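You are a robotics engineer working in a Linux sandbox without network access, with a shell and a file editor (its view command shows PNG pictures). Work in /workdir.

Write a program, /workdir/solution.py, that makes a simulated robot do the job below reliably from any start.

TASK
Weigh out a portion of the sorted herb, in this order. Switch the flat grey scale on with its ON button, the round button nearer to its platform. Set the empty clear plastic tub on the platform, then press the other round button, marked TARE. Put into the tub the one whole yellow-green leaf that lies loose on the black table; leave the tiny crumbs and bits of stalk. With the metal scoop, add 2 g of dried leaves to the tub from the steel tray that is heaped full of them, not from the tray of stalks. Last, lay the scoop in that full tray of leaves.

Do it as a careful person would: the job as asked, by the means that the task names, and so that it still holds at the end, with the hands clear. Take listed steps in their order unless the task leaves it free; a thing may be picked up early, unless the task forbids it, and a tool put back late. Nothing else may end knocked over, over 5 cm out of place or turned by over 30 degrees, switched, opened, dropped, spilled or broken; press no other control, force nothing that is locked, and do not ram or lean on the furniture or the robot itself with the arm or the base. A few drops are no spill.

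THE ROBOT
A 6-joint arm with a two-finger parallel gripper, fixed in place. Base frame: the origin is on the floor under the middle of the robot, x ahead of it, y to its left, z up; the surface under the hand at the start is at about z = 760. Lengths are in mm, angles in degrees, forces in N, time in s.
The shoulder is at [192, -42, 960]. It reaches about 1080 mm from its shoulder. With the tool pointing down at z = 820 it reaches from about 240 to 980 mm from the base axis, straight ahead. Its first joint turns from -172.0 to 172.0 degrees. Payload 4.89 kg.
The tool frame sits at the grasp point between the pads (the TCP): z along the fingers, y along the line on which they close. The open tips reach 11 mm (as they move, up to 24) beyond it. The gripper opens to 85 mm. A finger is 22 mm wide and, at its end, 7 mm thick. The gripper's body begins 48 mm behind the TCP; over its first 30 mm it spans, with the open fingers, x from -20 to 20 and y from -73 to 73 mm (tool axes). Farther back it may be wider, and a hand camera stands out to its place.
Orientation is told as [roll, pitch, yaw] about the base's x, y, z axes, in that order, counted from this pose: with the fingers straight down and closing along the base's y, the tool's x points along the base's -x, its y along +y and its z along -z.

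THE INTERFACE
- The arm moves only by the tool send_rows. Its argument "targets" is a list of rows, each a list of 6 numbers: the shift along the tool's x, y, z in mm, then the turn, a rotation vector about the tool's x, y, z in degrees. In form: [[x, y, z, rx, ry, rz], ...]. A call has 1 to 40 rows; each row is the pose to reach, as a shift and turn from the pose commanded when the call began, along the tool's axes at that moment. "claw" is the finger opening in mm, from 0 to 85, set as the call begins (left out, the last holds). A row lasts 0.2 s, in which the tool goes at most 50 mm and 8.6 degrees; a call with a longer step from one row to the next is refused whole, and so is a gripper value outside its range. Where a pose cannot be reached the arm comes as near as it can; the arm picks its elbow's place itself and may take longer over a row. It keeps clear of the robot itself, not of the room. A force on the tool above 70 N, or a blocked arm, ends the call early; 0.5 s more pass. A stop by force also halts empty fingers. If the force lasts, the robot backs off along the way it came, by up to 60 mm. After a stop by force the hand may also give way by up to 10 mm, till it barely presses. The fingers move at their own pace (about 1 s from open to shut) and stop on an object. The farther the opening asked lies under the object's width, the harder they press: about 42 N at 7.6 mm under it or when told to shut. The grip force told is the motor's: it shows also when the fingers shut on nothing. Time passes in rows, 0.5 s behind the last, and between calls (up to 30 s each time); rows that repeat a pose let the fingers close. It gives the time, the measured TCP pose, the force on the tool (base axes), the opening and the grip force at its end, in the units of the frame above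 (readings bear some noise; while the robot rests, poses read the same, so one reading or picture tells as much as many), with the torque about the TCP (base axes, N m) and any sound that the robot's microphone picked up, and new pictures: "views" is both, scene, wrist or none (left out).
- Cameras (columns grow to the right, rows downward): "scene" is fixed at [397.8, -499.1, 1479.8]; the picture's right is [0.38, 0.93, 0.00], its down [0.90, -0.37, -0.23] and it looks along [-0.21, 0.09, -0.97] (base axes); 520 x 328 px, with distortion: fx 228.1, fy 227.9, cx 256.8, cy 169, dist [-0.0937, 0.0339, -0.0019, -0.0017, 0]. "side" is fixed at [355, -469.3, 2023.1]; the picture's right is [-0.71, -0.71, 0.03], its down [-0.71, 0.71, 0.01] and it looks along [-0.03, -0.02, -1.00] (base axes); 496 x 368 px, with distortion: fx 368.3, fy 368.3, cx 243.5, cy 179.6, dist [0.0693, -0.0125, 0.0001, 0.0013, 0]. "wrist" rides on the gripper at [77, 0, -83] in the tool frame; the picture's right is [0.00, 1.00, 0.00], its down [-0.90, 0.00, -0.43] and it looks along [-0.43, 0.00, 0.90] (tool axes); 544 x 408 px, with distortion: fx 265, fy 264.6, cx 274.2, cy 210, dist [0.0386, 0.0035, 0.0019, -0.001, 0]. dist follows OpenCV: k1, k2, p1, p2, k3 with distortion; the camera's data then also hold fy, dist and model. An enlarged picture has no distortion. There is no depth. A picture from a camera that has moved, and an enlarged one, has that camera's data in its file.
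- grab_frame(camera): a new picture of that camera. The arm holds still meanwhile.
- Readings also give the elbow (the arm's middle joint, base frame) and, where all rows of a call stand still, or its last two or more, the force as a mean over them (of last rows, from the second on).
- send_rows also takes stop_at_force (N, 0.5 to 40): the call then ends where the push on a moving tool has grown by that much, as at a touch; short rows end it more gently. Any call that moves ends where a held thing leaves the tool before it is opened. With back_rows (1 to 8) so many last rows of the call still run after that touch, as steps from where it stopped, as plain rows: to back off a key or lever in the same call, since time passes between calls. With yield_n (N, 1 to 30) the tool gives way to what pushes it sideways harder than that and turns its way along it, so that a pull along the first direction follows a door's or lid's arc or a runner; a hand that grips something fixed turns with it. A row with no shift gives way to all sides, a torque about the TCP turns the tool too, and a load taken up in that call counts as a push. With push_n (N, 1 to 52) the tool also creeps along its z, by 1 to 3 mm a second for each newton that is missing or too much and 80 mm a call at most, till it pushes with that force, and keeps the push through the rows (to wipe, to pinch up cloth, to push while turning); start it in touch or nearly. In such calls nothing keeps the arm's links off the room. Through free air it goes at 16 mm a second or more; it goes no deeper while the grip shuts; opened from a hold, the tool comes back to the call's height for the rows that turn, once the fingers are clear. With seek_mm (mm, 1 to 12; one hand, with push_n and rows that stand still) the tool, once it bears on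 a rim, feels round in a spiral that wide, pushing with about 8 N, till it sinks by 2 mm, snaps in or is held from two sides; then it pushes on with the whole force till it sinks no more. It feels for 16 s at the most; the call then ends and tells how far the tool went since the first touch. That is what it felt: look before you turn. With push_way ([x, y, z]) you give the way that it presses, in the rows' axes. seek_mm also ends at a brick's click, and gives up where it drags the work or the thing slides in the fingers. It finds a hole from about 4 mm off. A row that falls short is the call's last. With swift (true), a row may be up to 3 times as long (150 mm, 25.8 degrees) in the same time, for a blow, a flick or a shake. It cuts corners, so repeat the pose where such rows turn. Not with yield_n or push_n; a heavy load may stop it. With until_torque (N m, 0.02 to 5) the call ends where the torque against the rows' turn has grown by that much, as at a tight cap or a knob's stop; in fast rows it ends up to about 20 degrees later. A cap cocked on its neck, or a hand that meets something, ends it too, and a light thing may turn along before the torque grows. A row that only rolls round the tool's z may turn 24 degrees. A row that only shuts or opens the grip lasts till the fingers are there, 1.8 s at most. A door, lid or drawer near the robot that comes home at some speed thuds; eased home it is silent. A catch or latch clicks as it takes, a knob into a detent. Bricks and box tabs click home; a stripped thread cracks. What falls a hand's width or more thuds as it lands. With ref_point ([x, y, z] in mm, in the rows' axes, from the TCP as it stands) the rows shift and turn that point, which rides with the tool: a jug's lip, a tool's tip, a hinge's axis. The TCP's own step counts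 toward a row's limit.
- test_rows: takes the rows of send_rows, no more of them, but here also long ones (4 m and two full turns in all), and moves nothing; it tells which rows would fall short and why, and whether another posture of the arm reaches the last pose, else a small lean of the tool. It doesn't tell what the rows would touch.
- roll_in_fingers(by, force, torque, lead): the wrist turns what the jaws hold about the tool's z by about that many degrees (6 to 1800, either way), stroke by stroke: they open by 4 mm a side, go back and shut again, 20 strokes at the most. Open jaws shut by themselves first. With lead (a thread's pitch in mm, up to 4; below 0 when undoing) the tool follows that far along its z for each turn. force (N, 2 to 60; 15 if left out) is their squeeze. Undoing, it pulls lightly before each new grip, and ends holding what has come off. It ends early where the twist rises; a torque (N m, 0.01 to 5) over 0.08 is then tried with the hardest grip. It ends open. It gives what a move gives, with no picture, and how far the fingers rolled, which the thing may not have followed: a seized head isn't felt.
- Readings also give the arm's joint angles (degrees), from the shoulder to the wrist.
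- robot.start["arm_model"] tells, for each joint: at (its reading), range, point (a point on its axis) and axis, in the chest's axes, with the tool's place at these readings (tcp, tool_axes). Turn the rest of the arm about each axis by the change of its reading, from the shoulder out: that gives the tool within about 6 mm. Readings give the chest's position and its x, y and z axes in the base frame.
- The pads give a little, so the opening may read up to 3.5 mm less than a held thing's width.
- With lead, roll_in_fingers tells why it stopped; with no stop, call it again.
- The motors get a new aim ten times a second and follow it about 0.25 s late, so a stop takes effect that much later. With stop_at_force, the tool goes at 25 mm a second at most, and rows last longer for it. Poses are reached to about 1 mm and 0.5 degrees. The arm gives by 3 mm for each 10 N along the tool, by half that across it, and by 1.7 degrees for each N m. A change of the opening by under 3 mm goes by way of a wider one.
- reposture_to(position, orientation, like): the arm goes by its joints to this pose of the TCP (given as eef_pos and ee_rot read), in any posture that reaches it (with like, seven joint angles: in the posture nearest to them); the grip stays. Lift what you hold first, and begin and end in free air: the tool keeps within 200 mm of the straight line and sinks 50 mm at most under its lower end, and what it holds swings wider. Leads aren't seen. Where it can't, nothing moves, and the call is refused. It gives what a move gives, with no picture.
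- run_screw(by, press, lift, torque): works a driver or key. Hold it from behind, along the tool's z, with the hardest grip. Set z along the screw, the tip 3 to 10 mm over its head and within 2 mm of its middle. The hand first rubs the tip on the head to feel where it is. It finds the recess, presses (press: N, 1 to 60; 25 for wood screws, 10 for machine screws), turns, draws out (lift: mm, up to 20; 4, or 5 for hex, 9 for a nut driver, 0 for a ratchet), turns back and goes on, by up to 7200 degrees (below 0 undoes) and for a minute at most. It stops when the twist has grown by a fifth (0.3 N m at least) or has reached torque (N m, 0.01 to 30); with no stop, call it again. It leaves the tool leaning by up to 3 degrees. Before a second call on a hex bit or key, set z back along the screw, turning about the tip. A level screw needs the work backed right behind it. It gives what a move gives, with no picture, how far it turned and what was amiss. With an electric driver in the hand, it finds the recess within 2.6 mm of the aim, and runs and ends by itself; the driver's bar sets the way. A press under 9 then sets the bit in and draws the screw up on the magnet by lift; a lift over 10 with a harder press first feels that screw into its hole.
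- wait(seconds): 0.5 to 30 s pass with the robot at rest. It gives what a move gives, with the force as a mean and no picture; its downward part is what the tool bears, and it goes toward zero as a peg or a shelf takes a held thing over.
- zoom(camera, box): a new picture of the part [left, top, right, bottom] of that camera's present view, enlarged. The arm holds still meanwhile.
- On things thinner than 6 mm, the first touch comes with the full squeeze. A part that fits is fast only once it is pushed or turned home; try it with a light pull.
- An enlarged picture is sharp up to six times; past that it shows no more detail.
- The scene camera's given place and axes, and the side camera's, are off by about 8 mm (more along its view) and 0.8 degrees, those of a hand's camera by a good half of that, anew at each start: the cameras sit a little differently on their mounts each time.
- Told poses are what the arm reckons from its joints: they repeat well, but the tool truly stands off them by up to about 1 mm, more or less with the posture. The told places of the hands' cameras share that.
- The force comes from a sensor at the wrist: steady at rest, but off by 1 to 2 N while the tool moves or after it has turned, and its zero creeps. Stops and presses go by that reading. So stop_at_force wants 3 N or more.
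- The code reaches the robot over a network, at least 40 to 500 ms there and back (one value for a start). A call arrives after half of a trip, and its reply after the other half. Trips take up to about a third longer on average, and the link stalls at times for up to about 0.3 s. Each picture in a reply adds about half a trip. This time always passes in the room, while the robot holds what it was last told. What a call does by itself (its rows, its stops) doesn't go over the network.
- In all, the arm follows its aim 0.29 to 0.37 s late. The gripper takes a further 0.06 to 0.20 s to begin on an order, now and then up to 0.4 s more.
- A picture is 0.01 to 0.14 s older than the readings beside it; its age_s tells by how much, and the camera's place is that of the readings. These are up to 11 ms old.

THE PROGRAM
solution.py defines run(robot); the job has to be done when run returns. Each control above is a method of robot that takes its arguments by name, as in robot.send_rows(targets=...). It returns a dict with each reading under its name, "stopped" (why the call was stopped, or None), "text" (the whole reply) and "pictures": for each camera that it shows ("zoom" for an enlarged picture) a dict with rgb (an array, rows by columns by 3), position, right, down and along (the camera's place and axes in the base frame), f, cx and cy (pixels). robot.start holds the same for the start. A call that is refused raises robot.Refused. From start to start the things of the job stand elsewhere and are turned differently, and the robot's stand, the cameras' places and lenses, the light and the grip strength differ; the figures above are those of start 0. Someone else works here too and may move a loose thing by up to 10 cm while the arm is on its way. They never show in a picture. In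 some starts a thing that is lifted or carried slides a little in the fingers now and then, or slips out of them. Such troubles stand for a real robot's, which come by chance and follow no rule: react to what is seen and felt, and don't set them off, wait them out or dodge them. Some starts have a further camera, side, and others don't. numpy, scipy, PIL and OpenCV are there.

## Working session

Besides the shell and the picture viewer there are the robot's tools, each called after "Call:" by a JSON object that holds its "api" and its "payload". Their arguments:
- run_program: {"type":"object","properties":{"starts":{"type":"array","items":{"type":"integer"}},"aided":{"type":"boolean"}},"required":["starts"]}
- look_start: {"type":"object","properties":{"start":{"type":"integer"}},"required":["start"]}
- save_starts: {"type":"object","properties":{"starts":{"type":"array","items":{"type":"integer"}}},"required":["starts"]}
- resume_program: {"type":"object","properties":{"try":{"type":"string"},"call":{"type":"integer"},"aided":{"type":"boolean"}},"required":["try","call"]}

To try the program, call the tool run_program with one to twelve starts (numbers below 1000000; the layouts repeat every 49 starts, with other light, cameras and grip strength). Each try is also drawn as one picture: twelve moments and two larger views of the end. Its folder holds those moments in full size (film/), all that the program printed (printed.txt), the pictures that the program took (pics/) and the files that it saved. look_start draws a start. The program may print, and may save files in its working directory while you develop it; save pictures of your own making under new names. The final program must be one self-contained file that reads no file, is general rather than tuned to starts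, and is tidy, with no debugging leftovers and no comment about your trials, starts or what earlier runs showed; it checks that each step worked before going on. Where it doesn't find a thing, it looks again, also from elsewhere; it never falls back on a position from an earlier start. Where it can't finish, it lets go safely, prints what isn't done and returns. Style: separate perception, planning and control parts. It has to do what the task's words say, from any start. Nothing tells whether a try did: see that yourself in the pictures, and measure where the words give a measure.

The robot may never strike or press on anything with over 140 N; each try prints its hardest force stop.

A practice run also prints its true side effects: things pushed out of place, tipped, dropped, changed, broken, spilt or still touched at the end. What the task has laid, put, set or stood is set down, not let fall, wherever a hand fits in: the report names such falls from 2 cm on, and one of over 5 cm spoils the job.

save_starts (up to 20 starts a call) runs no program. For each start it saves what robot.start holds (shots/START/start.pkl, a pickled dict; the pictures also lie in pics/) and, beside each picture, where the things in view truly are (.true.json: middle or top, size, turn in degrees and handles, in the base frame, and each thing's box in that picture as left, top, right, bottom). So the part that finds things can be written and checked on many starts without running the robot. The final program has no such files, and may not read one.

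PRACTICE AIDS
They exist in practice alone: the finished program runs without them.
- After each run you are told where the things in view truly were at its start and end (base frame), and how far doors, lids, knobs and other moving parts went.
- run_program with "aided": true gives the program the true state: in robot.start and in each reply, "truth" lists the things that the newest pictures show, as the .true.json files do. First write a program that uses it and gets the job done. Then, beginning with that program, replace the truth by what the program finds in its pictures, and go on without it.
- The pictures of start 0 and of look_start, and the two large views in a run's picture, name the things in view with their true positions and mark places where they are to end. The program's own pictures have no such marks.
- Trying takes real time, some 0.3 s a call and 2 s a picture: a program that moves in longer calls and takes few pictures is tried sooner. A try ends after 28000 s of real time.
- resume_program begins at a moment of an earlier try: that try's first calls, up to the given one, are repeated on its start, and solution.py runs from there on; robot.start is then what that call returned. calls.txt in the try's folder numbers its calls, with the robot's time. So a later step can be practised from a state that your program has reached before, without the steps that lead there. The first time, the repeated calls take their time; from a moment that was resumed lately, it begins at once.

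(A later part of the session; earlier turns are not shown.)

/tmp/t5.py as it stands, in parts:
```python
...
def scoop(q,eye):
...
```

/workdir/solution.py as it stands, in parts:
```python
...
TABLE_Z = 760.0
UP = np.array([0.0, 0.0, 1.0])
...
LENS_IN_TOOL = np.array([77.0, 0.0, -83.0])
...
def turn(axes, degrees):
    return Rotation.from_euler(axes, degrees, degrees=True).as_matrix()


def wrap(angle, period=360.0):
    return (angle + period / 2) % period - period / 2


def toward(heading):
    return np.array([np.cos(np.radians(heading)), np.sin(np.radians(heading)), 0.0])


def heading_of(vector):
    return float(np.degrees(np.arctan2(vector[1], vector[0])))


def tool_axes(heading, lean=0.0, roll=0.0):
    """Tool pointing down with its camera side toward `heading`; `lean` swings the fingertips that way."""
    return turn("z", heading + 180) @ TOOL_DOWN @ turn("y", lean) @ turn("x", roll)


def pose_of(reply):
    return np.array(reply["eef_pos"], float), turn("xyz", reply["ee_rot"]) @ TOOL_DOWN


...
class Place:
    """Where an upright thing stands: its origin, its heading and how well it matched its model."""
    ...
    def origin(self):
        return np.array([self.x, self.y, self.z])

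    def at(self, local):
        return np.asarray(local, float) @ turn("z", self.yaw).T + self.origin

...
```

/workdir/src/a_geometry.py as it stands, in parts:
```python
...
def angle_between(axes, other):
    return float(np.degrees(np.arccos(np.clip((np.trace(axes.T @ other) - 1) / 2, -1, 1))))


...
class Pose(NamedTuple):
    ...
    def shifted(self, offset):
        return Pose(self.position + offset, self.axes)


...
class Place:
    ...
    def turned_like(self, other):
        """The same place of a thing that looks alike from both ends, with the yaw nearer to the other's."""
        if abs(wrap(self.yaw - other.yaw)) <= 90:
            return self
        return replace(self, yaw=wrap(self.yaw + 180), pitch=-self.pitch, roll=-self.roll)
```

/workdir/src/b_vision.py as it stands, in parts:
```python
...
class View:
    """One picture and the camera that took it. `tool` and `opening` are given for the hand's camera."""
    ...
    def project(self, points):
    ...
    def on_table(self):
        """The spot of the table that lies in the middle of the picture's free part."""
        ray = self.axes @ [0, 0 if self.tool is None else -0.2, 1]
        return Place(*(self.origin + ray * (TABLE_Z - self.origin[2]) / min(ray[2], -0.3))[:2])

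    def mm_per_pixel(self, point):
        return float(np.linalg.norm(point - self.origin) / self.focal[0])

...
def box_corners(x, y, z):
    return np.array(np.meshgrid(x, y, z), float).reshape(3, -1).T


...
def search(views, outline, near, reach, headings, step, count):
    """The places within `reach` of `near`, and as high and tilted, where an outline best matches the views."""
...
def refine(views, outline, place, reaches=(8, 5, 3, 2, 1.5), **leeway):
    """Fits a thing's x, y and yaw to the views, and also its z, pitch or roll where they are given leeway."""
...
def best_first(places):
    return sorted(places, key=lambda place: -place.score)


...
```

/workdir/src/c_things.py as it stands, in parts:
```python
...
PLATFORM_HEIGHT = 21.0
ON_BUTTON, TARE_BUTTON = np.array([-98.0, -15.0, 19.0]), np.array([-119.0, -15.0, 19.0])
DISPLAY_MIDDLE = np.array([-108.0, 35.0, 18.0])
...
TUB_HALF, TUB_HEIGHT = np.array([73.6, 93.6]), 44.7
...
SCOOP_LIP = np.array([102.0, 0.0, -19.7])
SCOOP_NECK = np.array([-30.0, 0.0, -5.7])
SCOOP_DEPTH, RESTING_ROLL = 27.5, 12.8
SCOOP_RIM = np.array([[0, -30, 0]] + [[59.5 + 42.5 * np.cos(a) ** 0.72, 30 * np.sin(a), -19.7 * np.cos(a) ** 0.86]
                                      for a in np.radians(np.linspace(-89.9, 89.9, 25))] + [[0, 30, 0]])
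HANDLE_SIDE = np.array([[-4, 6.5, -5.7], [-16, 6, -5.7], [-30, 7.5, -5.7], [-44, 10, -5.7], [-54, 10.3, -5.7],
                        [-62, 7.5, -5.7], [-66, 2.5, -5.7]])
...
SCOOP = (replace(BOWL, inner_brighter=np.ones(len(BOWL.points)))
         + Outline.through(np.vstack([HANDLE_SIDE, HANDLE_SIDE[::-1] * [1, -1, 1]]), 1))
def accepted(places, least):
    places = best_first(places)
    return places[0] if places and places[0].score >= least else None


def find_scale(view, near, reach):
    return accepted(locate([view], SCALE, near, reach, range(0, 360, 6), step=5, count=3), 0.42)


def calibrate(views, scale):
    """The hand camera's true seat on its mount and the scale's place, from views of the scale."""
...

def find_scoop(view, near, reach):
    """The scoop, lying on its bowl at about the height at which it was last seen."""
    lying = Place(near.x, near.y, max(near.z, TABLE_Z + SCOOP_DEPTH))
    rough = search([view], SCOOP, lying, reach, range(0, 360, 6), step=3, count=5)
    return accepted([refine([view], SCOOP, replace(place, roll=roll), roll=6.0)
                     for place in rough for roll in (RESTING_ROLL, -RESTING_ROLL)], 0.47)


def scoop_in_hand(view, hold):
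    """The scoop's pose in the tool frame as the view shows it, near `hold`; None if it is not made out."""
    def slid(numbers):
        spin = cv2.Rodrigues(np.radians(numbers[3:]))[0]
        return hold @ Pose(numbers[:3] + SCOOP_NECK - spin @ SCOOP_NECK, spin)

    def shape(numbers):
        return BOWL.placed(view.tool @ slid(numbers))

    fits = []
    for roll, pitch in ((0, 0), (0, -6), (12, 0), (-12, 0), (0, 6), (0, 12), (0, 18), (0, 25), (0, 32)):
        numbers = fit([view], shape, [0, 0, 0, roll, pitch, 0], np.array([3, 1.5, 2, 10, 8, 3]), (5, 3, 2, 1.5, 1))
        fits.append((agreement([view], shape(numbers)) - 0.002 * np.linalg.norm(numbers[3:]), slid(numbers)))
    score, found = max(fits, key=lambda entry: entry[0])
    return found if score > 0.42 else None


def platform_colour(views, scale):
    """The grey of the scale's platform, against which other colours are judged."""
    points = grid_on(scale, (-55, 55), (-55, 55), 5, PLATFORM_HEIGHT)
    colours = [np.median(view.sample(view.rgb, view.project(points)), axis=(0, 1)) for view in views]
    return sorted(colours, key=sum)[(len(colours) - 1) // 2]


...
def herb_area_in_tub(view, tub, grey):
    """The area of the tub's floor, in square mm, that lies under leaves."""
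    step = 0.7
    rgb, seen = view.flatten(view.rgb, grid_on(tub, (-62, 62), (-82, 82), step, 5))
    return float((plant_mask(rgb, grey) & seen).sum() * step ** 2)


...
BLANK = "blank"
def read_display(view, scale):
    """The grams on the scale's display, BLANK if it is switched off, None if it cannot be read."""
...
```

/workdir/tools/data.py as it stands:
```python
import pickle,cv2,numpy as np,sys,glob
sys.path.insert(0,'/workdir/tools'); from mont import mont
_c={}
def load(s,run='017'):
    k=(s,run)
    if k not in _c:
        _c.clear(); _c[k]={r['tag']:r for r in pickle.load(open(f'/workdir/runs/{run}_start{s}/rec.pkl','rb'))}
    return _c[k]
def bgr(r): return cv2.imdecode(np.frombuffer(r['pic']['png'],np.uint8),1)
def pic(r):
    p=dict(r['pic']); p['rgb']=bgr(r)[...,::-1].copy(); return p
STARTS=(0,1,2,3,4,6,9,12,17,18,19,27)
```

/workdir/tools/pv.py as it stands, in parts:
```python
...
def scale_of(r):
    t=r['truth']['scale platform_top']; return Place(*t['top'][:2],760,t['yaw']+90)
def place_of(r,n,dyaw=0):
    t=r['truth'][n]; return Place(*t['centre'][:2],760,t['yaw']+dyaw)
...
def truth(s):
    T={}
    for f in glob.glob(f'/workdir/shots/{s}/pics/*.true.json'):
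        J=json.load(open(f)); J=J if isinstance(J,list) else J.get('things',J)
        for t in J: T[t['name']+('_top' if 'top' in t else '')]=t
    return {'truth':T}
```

```bash
cd /workdir && python3 - <<'E'
s=open('/workdir/src/c_things.py').read()
a=s.index('def find_scoop'); b=s.index('def scoop_in_hand')
s=s[:a]+'''def find_scoop(view, near, reach, taken):
    """The scoop, lying on its bowl on the table; `taken` tells the spots where other things stand."""
    rough = search([view], SCOOP, Place(near.x, near.y, TABLE_Z + SCOOP_DEPTH), reach, range(0, 360, 6), 3, 6)
    return accepted([refine([view], SCOOP, replace(place, roll=roll), roll=6.0) for place in rough
                     if not taken(place.at([30, 0, 0])) for roll in (RESTING_ROLL, -RESTING_ROLL)], 0.48)


'''+s[b:]
open('/workdir/src/c_things.py','w').write(s)
E
git init -q 2>/dev/null; mv src/d_control.py dev/old_control.py
cat > src/d_planning.py <<'E'


# ======================================================================================================
# Planning
# ======================================================================================================

def twist_between(begin, end):
    """The turn about the vertical from one pose to another, the short way round."""
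    quaternion = Rotation.from_matrix(end.axes @ begin.axes.T).as_quat()
    return wrap(2 * np.degrees(np.arctan2(quaternion[2], quaternion[3])))


def glide(begin, end, speed=45.0, spin=8.0, pivot=(0, 0, 0), long_way=False, ease=False):
    """Poses after `begin` up to `end`, `speed` mm and `spin` degrees apart; the tool's `pivot` goes straight."""
    twist = twist_between(begin, end)
    swing = Rotation.from_matrix(turn("z", -twist) @ end.axes @ begin.axes.T).as_rotvec()
    if long_way:
        twist -= np.copysign(360.0, twist)
    first, last = begin.at(pivot), end.at(pivot)
    angle = np.hypot(twist, np.degrees(np.linalg.norm(swing)))
    way = np.linalg.norm(last - first) + np.radians(angle) * np.linalg.norm(pivot)
    count = max(1, int(np.ceil(max(way / speed, angle / spin) * (np.pi / 2 if ease else 1))))
    parts = np.arange(1, count + 1) / count
    poses = []
    for part in (1 - np.cos(np.pi * parts)) / 2 if ease else parts:
        axes = turn("z", twist * part) @ Rotation.from_rotvec(swing * part).as_matrix() @ begin.axes
        poses.append(Pose(first + (last - first) * part - axes @ pivot, axes))
    return poses


def sketch(begin, end, long_way=False):
    """A way in few poses, enough to test it."""
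    return glide(begin, end, speed=250, spin=35, long_way=long_way)


def viewpoints(point, heading, distance):
    """Tool poses from which the hand's camera sees a point above the fingers, the most wanted first."""
    sight = turn("y", -12.5) @ UP
    for swerve in (0, 30, -30, 60, -60):
        for lean in (12.5, 0, -12, -25):
            axes = tool_axes(heading + swerve, lean)
            yield Pose(point - axes @ (sight * distance + LENS_IN_TOOL), axes)


@dataclass
class Block:
    """The room that a thing takes up above the table, in its own frame."""
    place: Place
    x: tuple
    y: tuple
    height: float
    rounding: float = 10.0

    def gaps(self, points):
        """How far points lie outside the footprint, and above the top."""
        local = Place(self.place.x, self.place.y, yaw=self.place.yaw).local(points)
        beyond = np.abs(local[..., :2] - [np.mean(self.x), np.mean(self.y)])
        beyond -= np.array([np.ptp(self.x), np.ptp(self.y)]) / 2 - self.rounding
        aside = np.linalg.norm(np.maximum(beyond, 0), axis=-1) + np.minimum(beyond.max(axis=-1), 0) - self.rounding
        return aside, local[..., 2] - self.height


def clearance(points, blocks):
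    return min((float(np.maximum(*block.gaps(points)).min()) for block in blocks), default=np.inf)


def scale_block(scale):
    return Block(scale, (-148, 85), (-83, 83), PLATFORM_HEIGHT)


def tub_block(tub):
    return Block(tub, (-74, 74), (-94, 94), tub.z - TABLE_Z + TUB_HEIGHT, 24)


def tray_block(tray):
    return Block(tray, (-160, 160), (-113, 113), 45, 30)


def scoop_blocks(scoop):
    return [Block(scoop, (0, 102), (-30, 30), 35), Block(scoop, (-67, 0), (-11, 11), 33)]


def hand_points(opening):
    """Points on the outside of the gripper and its camera, in the tool frame."""
    half = opening / 2
    depths, wide, thick = (-200, -100, -71, -27, 2, 24), (50, 50, 71, half + 33, half + 15, half + 7), (50, 45, 20, 17, 11, 11)
    rings = [box_corners(np.interp(z, depths, thick) * np.array([-1, 0, 1]),
                         np.interp(z, depths, wide) * np.array([-1, -0.5, 0.5, 1]), (z,)) for z in range(24, -201, -8)]
    return np.vstack(rings + [box_corners((50, 75, 100), (-30, 0, 30), (-68, -105))])


SCOOP_POINTS = np.vstack([SCOOP_RIM, HANDLE_SIDE - [0, 0, 11], box_corners((0, 40, 80), (-20, 0, 20), (-SCOOP_DEPTH,))])


@dataclass
class Grasp:
    """How to take a thing: the tool's pose at it, the way back from there, and where to carry it."""
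    pose: Pose
    opening: float
    back: np.ndarray
    onward: list
    cost: float = 0.0
    final: bool = True

    def backed(self, distance):
        return self.pose.shifted(self.back * distance)

    @property
    def overhead(self):
        return Pose(self.pose.position + UP * 150, tool_axes(heading_of(self.pose.axes[:, 0])))

    @property
    def path(self):
        return [self.overhead, self.backed(110), self.pose] + self.onward

    def following(self, old, new):
        """The same grasp on a thing that has been seen a little off its old place."""
        change = Place(*new.origin, new.yaw).pose @ Place(*old.origin, old.yaw).pose.inverse
        return replace(self, pose=change @ self.pose, back=change.axes @ self.back)


def cheapest_first(grasps):
    return sorted(grasps, key=lambda grasp: grasp.cost)


def tub_grasps(tub, scale):
    """Pinches of a wall of the tub, each with the way to the platform; walls toward the robot come first."""
    grasps = []
    for wall in (0, 90, 180, 270):
        grip = toward(wall) * (TUB_HALF[wall // 90 % 2] - 3.3) + UP * TUB_HEIGHT
        for side in (-1, 1):
            hold = Pose(grip, tool_axes(wall + 90 * side, 0, 13 * side))
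            pose = tub.pose @ hold
            for yaw in (scale.yaw, scale.yaw + 180):
                goal = Place(scale.x, scale.y, TABLE_Z + PLATFORM_HEIGHT, yaw).pose @ hold
                above = goal.shifted(UP * 22)
                lifted = Pose(np.r_[pose.position[:2], max(above.position[2], pose.position[2] + 25)], pose.axes)
                cost = (scale.local(pose.position)[0] + 0.3 * scale.local(goal.position)[0]
                        + 0.4 * abs(wrap(yaw - tub.yaw)) + 20 * (wall % 180 > 0) + 5 * side)
                grasps.append(Grasp(pose, 38, -pose.axes[:, 2], [lifted] + sketch(lifted, above) + [goal], cost))
    return cheapest_first(grasps)


def leaf_grasps(leaf, tub, blocks):
    """Pinches of the leaf, across its width if there is room, each with the way into the tub."""
    grasps = []
    for skew in (0, 15, -15, 30, -30, 50, -50, 70, -70, 90):
        opening = 18 + np.hypot(26 * np.cos(np.radians(skew)), 44 * np.sin(np.radians(skew)))
        for heading in (leaf.yaw + skew, leaf.yaw + skew + 180):
            pose = Pose(leaf.origin + UP * 27, tool_axes(heading))
            room = clearance(pose.at(hand_points(opening)), blocks)
            lifted = Pose(np.r_[pose.position[:2], tub.z + TUB_HEIGHT + 42], pose.axes)
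            above = Pose(np.r_[tub.at([0, -35, 0])[:2], lifted.position[2]], pose.axes)
            cost = abs(skew) + 12 * max(0, 8 - room) + 0.05 * abs(wrap(heading - tub.yaw - 150))
            if room > 0:
                grasps.append(Grasp(pose, opening, UP, [lifted, above, above.shifted(-UP * 50)], cost))
    return cheapest_first(grasps)


WORKING_LEAN = 30.0
SEATING_PUSH = 10.0


def handle_grip(scoop, lean, skew=0.0, setback=0.0):
    """The tool's pose on the scoop's handle, a seating push short of the back plate."""
    behind = 1 + SEATING_PUSH + setback + 23.5 * np.sin(np.radians(lean)).clip(0) + 11 * np.cos(np.radians(lean))
    return Pose(np.r_[scoop.at([-behind, 0, SCOOP_NECK[2]])[:2], scoop.z + 0.5], tool_axes(scoop.yaw + skew, lean))


def free_spot(scale):
    """Open table beside the scale, where the scoop can be turned round or laid down."""
    return Place(*scale.at([-50, 280, 0])[:2], TABLE_Z + SCOOP_DEPTH, scale.yaw + 90)


def scoop_grasps(scoop, scale, blocks):
    """Grips on the scoop's handle: the leaning one to work with, else one to move it to open table first."""
    def stays_over_bench(pose):
        wrist = pose.at([0, 0, -330])
        from_scale = np.linalg.norm(scale.local(wrist)[:2])
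        return from_scale < max(460, scoop.distance(scale) + 60) and np.hypot(*wrist[:2]) > 300

    grasps = []
    for lean, setback, cost in ((WORKING_LEAN, 0, 0), (0, 0, 100), (-20, 8, 200)):
        for skew in (0, 6, -6, 12, -12):
            pose = handle_grip(scoop, lean, skew, setback)
            room = clearance(pose.at(hand_points(36)), blocks)
            held = np.vstack([(pose.inverse @ scoop.pose).at(SCOOP_POINTS), hand_points(20)])
            for long_way in (False, True):
                for lift in (25, 50, 85):
                    lifted, above = pose.shifted(UP * lift), handle_grip(free_spot(scale), lean).shifted(UP * lift)
                    way = glide(lifted, above, 30, 12, long_way=long_way)
                    if lift == 85 or min(clearance(step.at(held), blocks) for step in way) > 8:
                        break
                if room > 0 and all(stays_over_bench(step) for step in [lifted] + way):
                    grasps.append(Grasp(pose, 36, UP, [lifted] + sketch(lifted, above, long_way),
                                        cost + 3 * abs(skew) + 30 * max(0, 7 - room) + 10 * long_way,
                                        final=lean == WORKING_LEAN))
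    return cheapest_first(grasps)


class Scooping:
    """Ways for the tool that holds the scoop, told by where the scoop's lip is and how it is pitched."""

    def __init__(self, hold):
        self.hold = hold

    def pose(self, frame, lip, pitch, heading=90.0):
        axes = turn("ZY", [frame.yaw + heading, pitch])
        return Pose(frame.at(lip) - axes @ SCOOP_LIP, axes) @ self.hold.inverse

    def through(self, begin, frame, *legs):
        """Each leg is (lip, pitch, heading, mm a row)."""
        poses = [begin]
        for lip, pitch, heading, speed in legs:
            poses += glide(poses[-1], self.pose(frame, lip, pitch, heading), speed, min(6.0, 1.5 + speed / 4),
                           self.hold.at(SCOOP_LIP), ease=speed > 30)
        return poses[1:]

    def dig(self, begin, tray, lane, stroke):
        """Down into the heap, along a lane across the tray, and up with the bowl level."""
        first = 25 - stroke
        return self.through(begin, tray, ([lane, first - 15, 100], 35, 90, 30), ([lane, first - 15, 44], 35, 90, 20),
                            ([lane, first, 12], 35, 90, 5), ([lane, 25, 12], 30, 90, 8), ([lane, 35, 50], 0, 90, 6),
                            ([lane / 2, 50, 120], -20, 90, 20))

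    def tip_out(self, begin, frame, x, y, floor):
        """Tips the bowl past upright with its lip low over a floor."""
        return self.through(begin, frame, ([x, y, floor + 64], 30, 97, 25), ([x, y, floor + 51], 65, 105, 20),
                            ([x, y - 5, floor + 54], 115, 105, 20))


def shaking(pose, offset, times=3):
    return [pose.shifted(offset * sign) for sign in (1, -1) * times + (0,)]
E
cat > src/e_control.py <<'E'


# ======================================================================================================
# Control
# ======================================================================================================

class StepFailed(Exception):
    """A step of the job could not be brought to its end."""


class Mishap(Exception):
    """A try at a step went wrong; the step may be tried again."""


class Dropped(Mishap):
    """What the fingers held has left them."""


class Arm:
    """Moves the tool between poses in the base frame and keeps track of the commanded pose."""

    MAX_ROWS = 40

    def __init__(self, robot):
        self.robot = robot
        self.reply = robot.start
        self.pose = pose_of(robot.start)

    @property
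    def width(self):
        return self.reply["width"]

    def _rows(self, poses):
        relative = [self.pose.inverse @ pose for pose in poses]
        return [np.r_[step.position, Rotation.from_matrix(step.axes).as_rotvec(degrees=True)].tolist()
                for step in relative]

    def can_follow(self, poses):
        try:
            return "would fall short" not in self.robot.test_rows(targets=self._rows(poses))["text"]
        except self.robot.Refused:
            return False

    def way_round(self, goal, *onward):
        """Whether the arm must turn the long way round to a pose and go on from there; None if it cannot."""
        for long_way in (False, True) if abs(twist_between(self.pose, goal)) > 10 else (False,):
            if self.can_follow(sketch(self.pose, goal, long_way) + list(onward)):
                return long_way
        return None

    def follow(self, poses, views=None, **options):
        """Runs through the poses. Returns False if a touch that was asked for ends the way early."""
        for first in range(0, len(poses), self.MAX_ROWS):
            batch = poses[first:first + self.MAX_ROWS]
            if views and first + self.MAX_ROWS >= len(poses):
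                options["views"] = views
            begin, self.reply = self.pose, self.robot.send_rows(targets=self._rows(batch), **options)
            self.pose = pose_of(self.reply)
            why = self.reply["stopped"]
            if why and "left the tool" in why:
                raise Dropped("it slipped out of the fingers")
            if why and "stop_at_force" in options:
                if "row's line" in why:
                    self.pose = self._nearest_on([begin] + batch)
                return False
            if why or "out of reach" in self.reply["text"]:
                raise Mishap(why or "a pose was out of reach")
            astray = (np.linalg.norm(self.pose.position - batch[-1].position) > 2
                      or angle_between(self.pose.axes, batch[-1].axes) > 1)
            if not astray or np.linalg.norm(self.reply["wrist_force"]) > 4:
                self.pose = batch[-1]
        return True

    def _nearest_on(self, path):
        nearest = []
        for begin, end in zip(path, path[1:]):
            step = end.position - begin.position
            part = np.clip((self.pose.position - begin.position) @ step / max(step @ step, 1e-9), 0, 1)
            nearest.append(Pose(begin.position + step * part, end.axes))
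        return min(nearest, key=lambda pose: np.linalg.norm(pose.position - self.pose.position))

    def move(self, *goals, speed=45.0, spin=8.0, **options):
        poses = [self.pose]
        for goal in goals:
            poses += glide(poses[-1], goal, speed, spin)
        return self.follow(poses[1:], **options)

    def travel(self, goal, *onward, **options):
        """Goes through free air to a pose from which `onward` can follow; returns False if there is no way."""
        long_way = self.way_round(goal, *onward)
        return long_way is not None and self.follow(glide(self.pose, goal, long_way=long_way), **options)

    def shift(self, offset, **options):
        return self.move(self.pose.shifted(offset), **options)

    def rise_to(self, height, **options):
        if self.pose.position[2] < height:
            self.shift(UP * (height - self.pose.position[2]), **options)

    def touch(self, offset, force, speed=2.0):
        """Moves slowly by at most `offset`; returns whether the tool met something."""
        return not self.shift(offset, speed=speed, stop_at_force=force)

    def grip(self, opening):
        self.follow([self.pose] * 2, claw=opening)
        return self.width

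    def pause(self, seconds):
        self.reply = self.robot.wait(seconds=seconds)

    def heard(self, sound):
        return any(line.startswith("heard") and sound in line for line in self.reply["text"].splitlines())


class Eye:
    """The camera on the hand."""

    def __init__(self, arm):
        self.arm = arm
        self.mount = np.zeros(6)

    def _view(self, picture):
        return View(picture, pose_of(self.arm.reply), self.arm.width, self.mount)

    def view(self):
        """The picture that came with the last move, or else a new one."""
        return self.fresh_view() if "wrist" not in self.arm.reply["pictures"] else self._view(self.arm.reply["pictures"]["wrist"])

    def fresh_view(self):
        return self._view(self.arm.robot.grab_frame(camera="wrist")["pictures"]["wrist"])

    def enlarged(self, view, point, half):
        """A new, enlarged picture of what lies within `half` mm of a point in the present view."""
        middle, extent = view.project(point), np.array([4 / 3, 1]) * half / view.mm_per_pixel(point)
        box = np.r_[np.clip(middle - extent, 0, view.size - 40), np.clip(middle + extent, 40, view.size)]
        return self._view(self.arm.robot.zoom(camera="wrist", box=[int(edge) for edge in box])["pictures"]["zoom"])

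    def look_at(self, point, heading, distance, **options):
        """Brings the camera over a point and returns the view; None if the arm gets nowhere near."""
        self.arm.rise_to(TABLE_Z + 130)
        for pose in viewpoints(point, heading, distance):
            if self.arm.travel(pose, views="wrist", **options):
                return self.view()
        return None
E
cat > src/f_job.py <<'E'


# ======================================================================================================
# The job
# ======================================================================================================

PORTION = 2
TRIES = 5
BENCH = ([-90, -250, 0], [-90, 90, 0], [-90, 380, 0], [-90, -450, 0], [60, 200, 0])


class Job:
    def __init__(self, robot):
        self.robot = robot
        self.arm = Arm(robot)
        self.eye = Eye(self.arm)
        self.scale = self.tub = self.leaf = self.scoop = self.grey = None
        self.trays = []
        self.hold = None
        self.leaf_area = 0.0

    # ---- looking ---------------------------------------------------------------------------------------

    def bench_views(self, headings=(180,)):
        for heading in headings:
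            for spot in BENCH:
                view = self.eye.look_at(self.scale.at(spot), self.scale.yaw + heading, 480, claw=85)
                if view:
                    yield view

    def seek(self, name, find, last):
        """Finds a thing from close above: where it was last seen, else anywhere on the bench."""
        def confirmed(place):
            for heading in (180, 130):
                view = self.eye.look_at(np.r_[place.origin[:2], TABLE_Z], self.scale.yaw + heading, 320, claw=85)
                found = view and find(view, place, 170)
                if found:
                    return found
            return None

        place = last and confirmed(last)
        if place:
            return place
        for view in self.bench_views((180, 130, 230)):
            place = find(view, view.on_table(), 350)
            place = place and confirmed(place)
            if place:
                return place
        raise StepFailed(f"the {name} was not found")

    def find_leaf(self, view, near, reach):
        leaf = find_leaf(view, near, reach, self.grey)
        return None if leaf is None or self.taken(leaf.origin) else leaf

    def find_scoop(self, view, near, reach):
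        return find_scoop(view, near, reach, self.taken)

    def fixed_blocks(self):
        return [scale_block(self.scale)] + [tray_block(tray) for tray in self.trays] + ([tub_block(self.tub)] if self.tub else [])

    def taken(self, point):
        return any(block.gaps(point)[0] < 0 for block in self.fixed_blocks())

    def reading(self, view=None):
        """What the display shows, seen from here if that can be, else from right above it."""
        for heading in (None, 90, 140, 200):
            if heading:
                view = self.eye.look_at(self.scale.at(DISPLAY_MIDDLE), self.scale.yaw + heading, 300)
                self.scale = (view and find_scale(view, self.scale, 130)) or self.scale
            if view:
                shown = read_display(self.eye.enlarged(view, self.scale.at(DISPLAY_MIDDLE), 62), self.scale)
                if shown is not None:
                    return shown
        raise StepFailed("the display could not be read")

    # ---- handling --------------------------------------------------------------------------------------

    def attempt(self, action):
        """Repeats an action until it reports that it has been done."""
        reason = "it did not hold"
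        for _ in range(TRIES):
            try:
                if action():
                    return
            except Mishap as mishap:
                reason = str(mishap)
                self.let_go()
        raise StepFailed(reason)

    def let_go(self):
        """Sets down what the hand may hold and takes the hand up and clear."""
        if self.hold and self.arm.width > 12:
            self.park_scoop()
        self.hold = None
        self.arm.grip(min(85.0, max(self.arm.width + 10, 30.0)))
        self.arm.rise_to(TABLE_Z + 150, speed=20)

    def close_in(self, name, find, place, plan):
        """Brings the open fingers round a thing, watching it all the way. Returns the grasp and its place."""
        unseen = 0
        for _ in range(2 * TRIES):
            self.arm.rise_to(TABLE_Z + 120, speed=25)
            grasp = next((grasp for grasp in plan(place) if self.arm.travel(*grasp.path, claw=grasp.opening)), None)
            if grasp is None:
                raise StepFailed(f"there is no way to grip the {name}")
            for distance, leeway in ((110, 8), (45, 4), (0, 4)):
                guard = {} if distance > 100 else dict(speed=10, stop_at_force=5)
                arrived = self.arm.move(grasp.backed(distance), views="wrist", **guard)
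                seen = find(self.eye.view(), place, 130)
                if seen is None and unseen >= 2 and arrived:
                    continue
                if seen is None or not arrived or seen.distance(place) > leeway or abs(wrap(seen.yaw - place.yaw)) > 8:
                    break
                grasp, place = grasp.following(place, seen), seen
            else:
                return grasp, place
            self.arm.move(grasp.backed(110), speed=20)
            seen = self.seek(name, find, seen or place)
            unseen, place = (unseen + 1 if seen.distance(place) < 4 else 0), seen
        raise Mishap(f"the fingers did not get round the {name}")

    def press(self, button):
        """Presses a button of the scale with shut fingers; returns the view from above it afterwards."""
        def over(height):
            return Pose(self.scale.at(button) + UP * (24 + height), tool_axes(self.scale.yaw + 90))

        self.arm.rise_to(TABLE_Z + 120)
        if not self.arm.travel(over(100), claw=0, views="wrist"):
            raise StepFailed("the button is out of reach")
        for height, leeway in ((12, 130), (None, 3)):
            seen = find_scale(self.eye.view(), self.scale, 130)
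            if seen is None or seen.distance(self.scale) > leeway:
                self.scale = self.seek("scale", find_scale, self.scale)
                raise Mishap("the scale was not where it had been")
            if height:
                self.scale = seen
                self.arm.move(over(100), over(height), speed=25, views="wrist")
        self.arm.touch(-UP * 19, 6)
        self.arm.move(over(100), speed=25, views="wrist")
        return self.eye.view()

    # ---- the steps -------------------------------------------------------------------------------------

    def scale_guesses(self):
        """Places at which the scale may be: from the fixed cameras, then from looking round with the hand."""
        views = [View(picture) for name, picture in self.robot.start["pictures"].items() if name != "wrist"]
        ahead = heading_of(self.arm.pose.position)
        guesses = [find_scale(view, view.on_table(), 750) for view in views + [self.eye.view()]]
        yield from best_first(guess for guess in guesses if guess)
        for swerve in (0, -30, 30, -60, 55):
            view = self.eye.look_at(toward(ahead + swerve) * 520 + UP * TABLE_Z, ahead + swerve + 180, 480)
            guess = view and find_scale(view, view.on_table(), 500)
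            if guess:
                yield guess

    def study_scale(self, scale):
        """Looks at the scale from three sides, which also shows how the hand's camera sits on its mount."""
        views = []
        for heading, distance in ((180, 450), (270, 320), (180, 320), (90, 320), (90, 230)):
            view = self.eye.look_at(scale.at([-31, 0, 0]), scale.yaw + heading, distance)
            found = view and find_scale(view, scale, 130)
            if found:
                views, scale = views + [view] if found.distance(scale) < 30 else [view], found
            elif not views:
                return False
        mount, scale = calibrate(views, scale)
        if len(views) < 3 or scale.score < 0.5:
            return False
        self.eye.mount, self.scale, self.grey = mount, scale, platform_colour(views, scale)
        return True

    def survey(self):
        self.arm.rise_to(TABLE_Z + 360)
        if not any(self.study_scale(guess) for guess in self.scale_guesses()):
            raise StepFailed("the scale was not found")
        self.find_trays()

    def find_trays(self):
        for spot, heading in (([170, 200, 0], 180), ([170, 300, 0], 150), ([170, 0, 0], 180), ([0, 0, 0], 180)):
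            view = self.eye.look_at(self.scale.at(spot), self.scale.yaw + heading, 470)
            trays = find_trays(view, self.grey) if view else []
            if trays and trays[0].score > 0.7:
                self.trays = [tray.turned_like(self.scale) for tray in trays]
                return
        raise StepFailed("the tray of leaves was not found")

    def switch_on(self):
        def once():
            if self.reading() != BLANK:
                return True
            view = self.press(ON_BUTTON)
            self.arm.pause(1.0)
            return self.reading(view) != BLANK

        self.attempt(once)

    def tub_is_on_platform(self):
        offset = self.scale.local(self.tub.origin)
        return (np.abs(offset[:2]).max() < 10 and abs(offset[2] - PLATFORM_HEIGHT) < 6
                and abs(wrap(self.tub.yaw - self.scale.yaw, 180)) < 7)

    def place_tub(self):
        def once():
            self.tub = self.seek("tub", find_tub, self.tub)
            if self.tub_is_on_platform():
                self.tub = self.tub.turned_like(self.scale)
                return True
            grasp, self.tub = self.close_in("tub", find_tub, self.tub, lambda tub: tub_grasps(tub, self.scale))
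            if not 2 < self.arm.grip(0) < 14:
                raise Mishap("the fingers missed the tub's wall")
            self.arm.move(grasp.onward[0], speed=15)
            self.arm.move(*grasp.onward[1:-1], speed=25, spin=6)
            self.tub = Place(self.scale.x, self.scale.y, yaw=self.scale.yaw)
            self.arm.touch(-UP * 28, 3)
            self.arm.grip(30)
            self.arm.shift(-self.arm.pose.axes[:, 2] * 70, speed=15)
            return False

        self.attempt(once)

    def tare(self):
        def once():
            view = self.press(TARE_BUTTON)
            for _ in range(3):
                self.arm.pause(1.0)
                if self.reading(view) == 0:
                    return True
                view = self.eye.view()
            return False

        if self.reading() in (BLANK, 0):
            raise StepFailed("the scale does not show the tub's weight")
        self.attempt(once)

    def add_leaf(self):
        def plan(leaf):
            return leaf_grasps(leaf, self.tub, self.fixed_blocks() + (scoop_blocks(self.scoop) if self.scoop else []))

        def in_tub():
            view = self.eye.look_at(self.tub.origin, self.scale.yaw + 90, 280, claw=85)
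            self.leaf_area = herb_area_in_tub(self.eye.enlarged(view, self.tub.origin, 110), self.tub, self.grey)
            return self.leaf_area > 300

        def once():
            if self.leaf and in_tub():
                return True
            self.leaf = self.seek("leaf", self.find_leaf, self.leaf)
            grasp, self.leaf = self.close_in("leaf", self.find_leaf, self.leaf, plan)
            self.arm.touch(-UP * 8, 4)
            self.arm.shift(UP * 3)
            if self.arm.grip(20) < 21.5:
                raise Mishap("the fingers missed the leaf")
            self.arm.move(*grasp.onward, speed=20)
            self.arm.touch(-UP * 8, 3)
            self.arm.grip(self.arm.width + 14)
            self.arm.shift(UP * 70, speed=20)
            return False

        self.scoop = self.seek("scoop", self.find_scoop, self.scoop)
        self.attempt(once)

    def take_scoop(self):
        """Takes the scoop in the working grip and leaves it over the free spot."""
        def once():
            self.scoop = self.seek("scoop", self.find_scoop, self.scoop)
            grasp, self.scoop = self.close_in("scoop", self.find_scoop, self.scoop,
                                              lambda scoop: scoop_grasps(scoop, self.scale, self.fixed_blocks()))
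            self.arm.grip(24)
            self.arm.shift(toward(self.scoop.yaw) * SEATING_PUSH, speed=2)
            if not 14 < self.arm.grip(0) < 24:
                raise Mishap("the fingers missed the scoop's handle")
            self.hold = self.arm.pose.inverse @ self.scoop.pose
            self.arm.move(grasp.onward[0], speed=12)
            self.arm.move(*grasp.onward[1:], speed=25, spin=7, views="wrist")
            self.scoop = free_spot(self.scale)
            if not grasp.final:
                self.park_scoop()
                return False
            self.working_hold = self.hold
            self.check_hold(self.eye.view())
            return True

        self.attempt(once)

    def check_hold(self, view):
        """Follows how the scoop sits in the fingers."""
        if self.arm.width < 12:
            raise Dropped("the scoop slipped out of the fingers")
        self.hold = scoop_in_hand(view, self.hold) or self.hold
        lip_moved = np.linalg.norm(self.hold.at(SCOOP_LIP) - self.working_hold.at(SCOOP_LIP))
        if lip_moved > 25 or angle_between(self.hold.axes, self.working_hold.axes) > 30:
            raise Mishap("the scoop slid in the fingers")

    def park_scoop(self):
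        """Lays the held scoop on the free spot."""
        spot = free_spot(self.scale)
        self.arm.move(Pose(self.arm.pose.position, self.arm.pose.axes))
        lying = spot.pose @ self.hold.inverse
        self.arm.move(Pose(np.r_[lying.position[:2], max(self.arm.pose.position[2], lying.position[2] + 20)], lying.axes), speed=25, spin=6)
        self.arm.move(lying.shifted(UP * 15), speed=15)
        self.arm.touch(-UP * 25, 3)
        self.arm.grip(36)
        self.hold, self.scoop = None, spot
        self.arm.shift(UP * 90, speed=20)
E
cat > dev/aid2.py <<'E'


import pickle, time
LOG=open('log.txt','w')
def log(*a):
    LOG.write(' '.join(str(np.round(x,2).tolist()) if isinstance(x,(np.ndarray,float)) else str(x) for x in a)+'\n'); LOG.flush()
def _short(x):
    if isinstance(x,Place): return f'P({x.x:.0f},{x.y:.0f},{x.z-760:.0f} y{x.yaw:.0f} p{x.pitch:.0f} r{x.roll:.0f} s{x.score:.2f})'
    if isinstance(x,Pose): return f'Pose{x.position.round(1).tolist()}{Rotation.from_matrix(x.axes).as_euler("xyz",degrees=True).round(1).tolist()}'
    if isinstance(x,(list,tuple)): return '['+','.join(_short(y) for y in x[:4])+']'
    if isinstance(x,Grasp): return f'Grasp({_short(x.pose)} c{x.cost:.0f} f{x.final})'
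    if isinstance(x,np.ndarray): return str(x.round(1).tolist())[:80]
    if isinstance(x,float): return f'{x:.2f}'
    return str(x)[:60] if not isinstance(x,View) else 'view'
class Spy:
    now=0; n=0; npic=0
    def __init__(s,robot): s.r=robot; s.start=robot.start; s.Refused=robot.Refused
    def __getattr__(s,k):
        def f(**kw):
            Spy.n+=1
            try: r=getattr(s.r,k)(**kw)
            except s.Refused as e: log('   refused',k,str(e)[:150]); raise
            Spy.now=r.get('time_s',Spy.now); Spy.npic+=bool(r.get('pictures'))
            if k=='test_rows' and 'would fall' in r['text']: log('     no:',r['text'][r['text'].index('would fall'):][:110].replace('\n',' '))
            if r.get('stopped'): log('   stop:',r['stopped'][:90],r['eef_pos'],r['wrist_force'])
            if 'heard' in r.get('text',''): log('   ',[l for l in r['text'].splitlines() if l.startswith('heard')])
            return r
        return f
def _traced(name,f,enter=False):
    def g(*a,**k):
        if enter: log(f'{Spy.now:.0f}s #{Spy.n} > {name}',*[x for x in a if isinstance(x,str)])
        try: r=f(*a,**k)
        except Exception as e: log(f'{Spy.now:.0f}s #{Spy.n} {name} raised',repr(e)); raise
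        if not enter or r is not None: log(f'{Spy.now:.0f}s #{Spy.n} p{Spy.npic}   {name} =',_short(r))
        return r
    return g
for _n in ('find_scale','calibrate','find_tub','find_scoop','find_leaf','find_trays','read_display','scoop_in_hand','herb_area_in_tub','load_area'):
    globals()[_n]=_traced(_n,globals()[_n])
for _n,_f in list(vars(Job).items()):
    if callable(_f) and not _n.startswith('_') and _n not in ('taken','fixed_blocks','find_leaf','find_scoop','bench_views','scale_guesses','attempt','reading','check_hold'): setattr(Job,_n,_traced(_n,_f,True))
Arm.grip=_traced('grip',Arm.grip)
E
cat > dev/r1.py <<'E'
def run(robot):
    job=Job(Spy(robot))
    try:
        for step in (job.survey,job.switch_on,job.place_tub,job.tare,job.add_leaf,job.take_scoop): step()
        job.park_scoop(); print('done',Spy.now,Spy.n,Spy.npic)
    except StepFailed as e: print('FAILED',e,Spy.now)
E
cat > build.sh <<'E'
#!/bin/sh
cd /workdir; cat src/*.py $(for f in "$@"; do echo dev/$f.py; done) > solution.py; python3 -m py_compile solution.py && wc -l solution.py
E
chmod +x build.sh; ./build.sh aid2 r1
cat > /tmp/t14.py <<'E'
exec(open('/workdir/tools/pv.py').read()); exec(open('/workdir/src/d_planning.py').read())
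for s in range(36):
    r=truth(s); S=scale_of(r); L=place_of(r,'stemmed leaf'); C=place_of(r,'tea scoop',180); C=Place(*C.at([-17.5,0,27.5]),C.yaw,roll=12.8)
    tub=Place(S.x,S.y,781,S.yaw); B=[scale_block(S),tub_block(tub),tray_block(Place(*S.at([260,294,0]),S.yaw)),tray_block(Place(*S.at([285,64,0]),S.yaw))]
    t=time.time(); g=leaf_grasps(L,tub,B+scoop_blocks(C)); h=scoop_grasps(C,S,B)
    print(s,'leaf',len(g),[round(x.cost) for x in g[:2]],'scoop',len(h),[(round(x.cost),round(x.onward[0].position[2]-788)) for x in h[:2]],round(time.time()-t,1))
E
python3 /tmp/t14.py
```

```text
1310 solution.py
0 leaf 8 [34, 35] scoop 20 [(0, 25), (10, 25)] 0.3
1 leaf 6 [4, 5] scoop 20 [(100, 25), (110, 85)] 0.4
2 leaf 20 [4, 5] scoop 20 [(100, 25), (110, 25)] 0.2
3 leaf 20 [2, 7] scoop 25 [(0, 25), (18, 25)] 0.3
4 leaf 20 [1, 8] scoop 20 [(100, 25), (110, 25)] 0.2
5 leaf 20 [3, 6] scoop 25 [(0, 25), (18, 25)] 0.3
6 leaf 20 [4, 5] scoop 20 [(100, 25), (110, 25)] 0.2
7 leaf 2 [92, 97] scoop 23 [(0, 25), (18, 25)] 0.2
8 leaf 20 [27, 30] scoop 15 [(0, 25), (18, 25)] 0.3
9 leaf 20 [4, 5] scoop 21 [(36, 25), (100, 25)] 0.3
10 leaf 20 [3, 6] scoop 20 [(0, 25), (10, 25)] 0.3
11 leaf 20 [2, 7] scoop 25 [(0, 25), (18, 25)] 0.3
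12 leaf 20 [1, 8] scoop 20 [(100, 25), (110, 25)] 0.3
13 leaf 20 [4, 5] scoop 30 [(0, 25), (10, 25)] 0.3
14 leaf 20 [4, 5] scoop 24 [(0, 25), (10, 25)] 0.3
15 leaf 20 [2, 7] scoop 20 [(100, 25), (110, 25)] 0.2
16 leaf 20 [16, 17] scoop 20 [(100, 25), (110, 25)] 0.3
17 leaf 20 [3, 6] scoop 25 [(0, 25), (18, 25)] 0.3
18 leaf 20 [1, 8] scoop 20 [(0, 25), (10, 25)] 0.3
19 leaf 20 [0, 9] scoop 4 [(163, 25), (173, 85)] 0.4
20 leaf 20 [0, 9] scoop 24 [(0, 25), (10, 25)] 0.3
21 leaf 20 [3, 6] scoop 30 [(0, 25), (10, 85)] 0.3
22 leaf 20 [4, 5] scoop 26 [(0, 25), (18, 25)] 0.3
23 leaf 20 [3, 6] scoop 17 [(0, 25), (18, 25)] 0.2
24 leaf 20 [4, 5] scoop 20 [(100, 25), (110, 25)] 0.2
25 leaf 20 [3, 6] scoop 30 [(0, 25), (10, 85)] 0.5
26 leaf 4 [73, 76] scoop 30 [(0, 25), (10, 25)] 0.3
27 leaf 20 [0, 9] scoop 30 [(0, 25), (10, 85)] 0.4
28 leaf 20 [0, 9] scoop 26 [(0, 25), (10, 25)] 0.3
29 leaf 18 [32, 37] scoop 20 [(100, 25), (110, 25)] 0.2
30 leaf 20 [1, 8] scoop 25 [(0, 25), (18, 25)] 0.2
31 leaf 20 [2, 7] scoop 20 [(100, 25), (110, 25)] 0.2
32 leaf 20 [1, 8] scoop 20 [(100, 25), (110, 25)] 0.2
33 leaf 20 [1, 8] scoop 30 [(0, 25), (10, 50)] 0.3
34 leaf 20 [1, 8] scoop 19 [(0, 25), (18, 25)] 0.2
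35 leaf 4 [73, 76] scoop 20 [(100, 25), (110, 50)] 0.3
```

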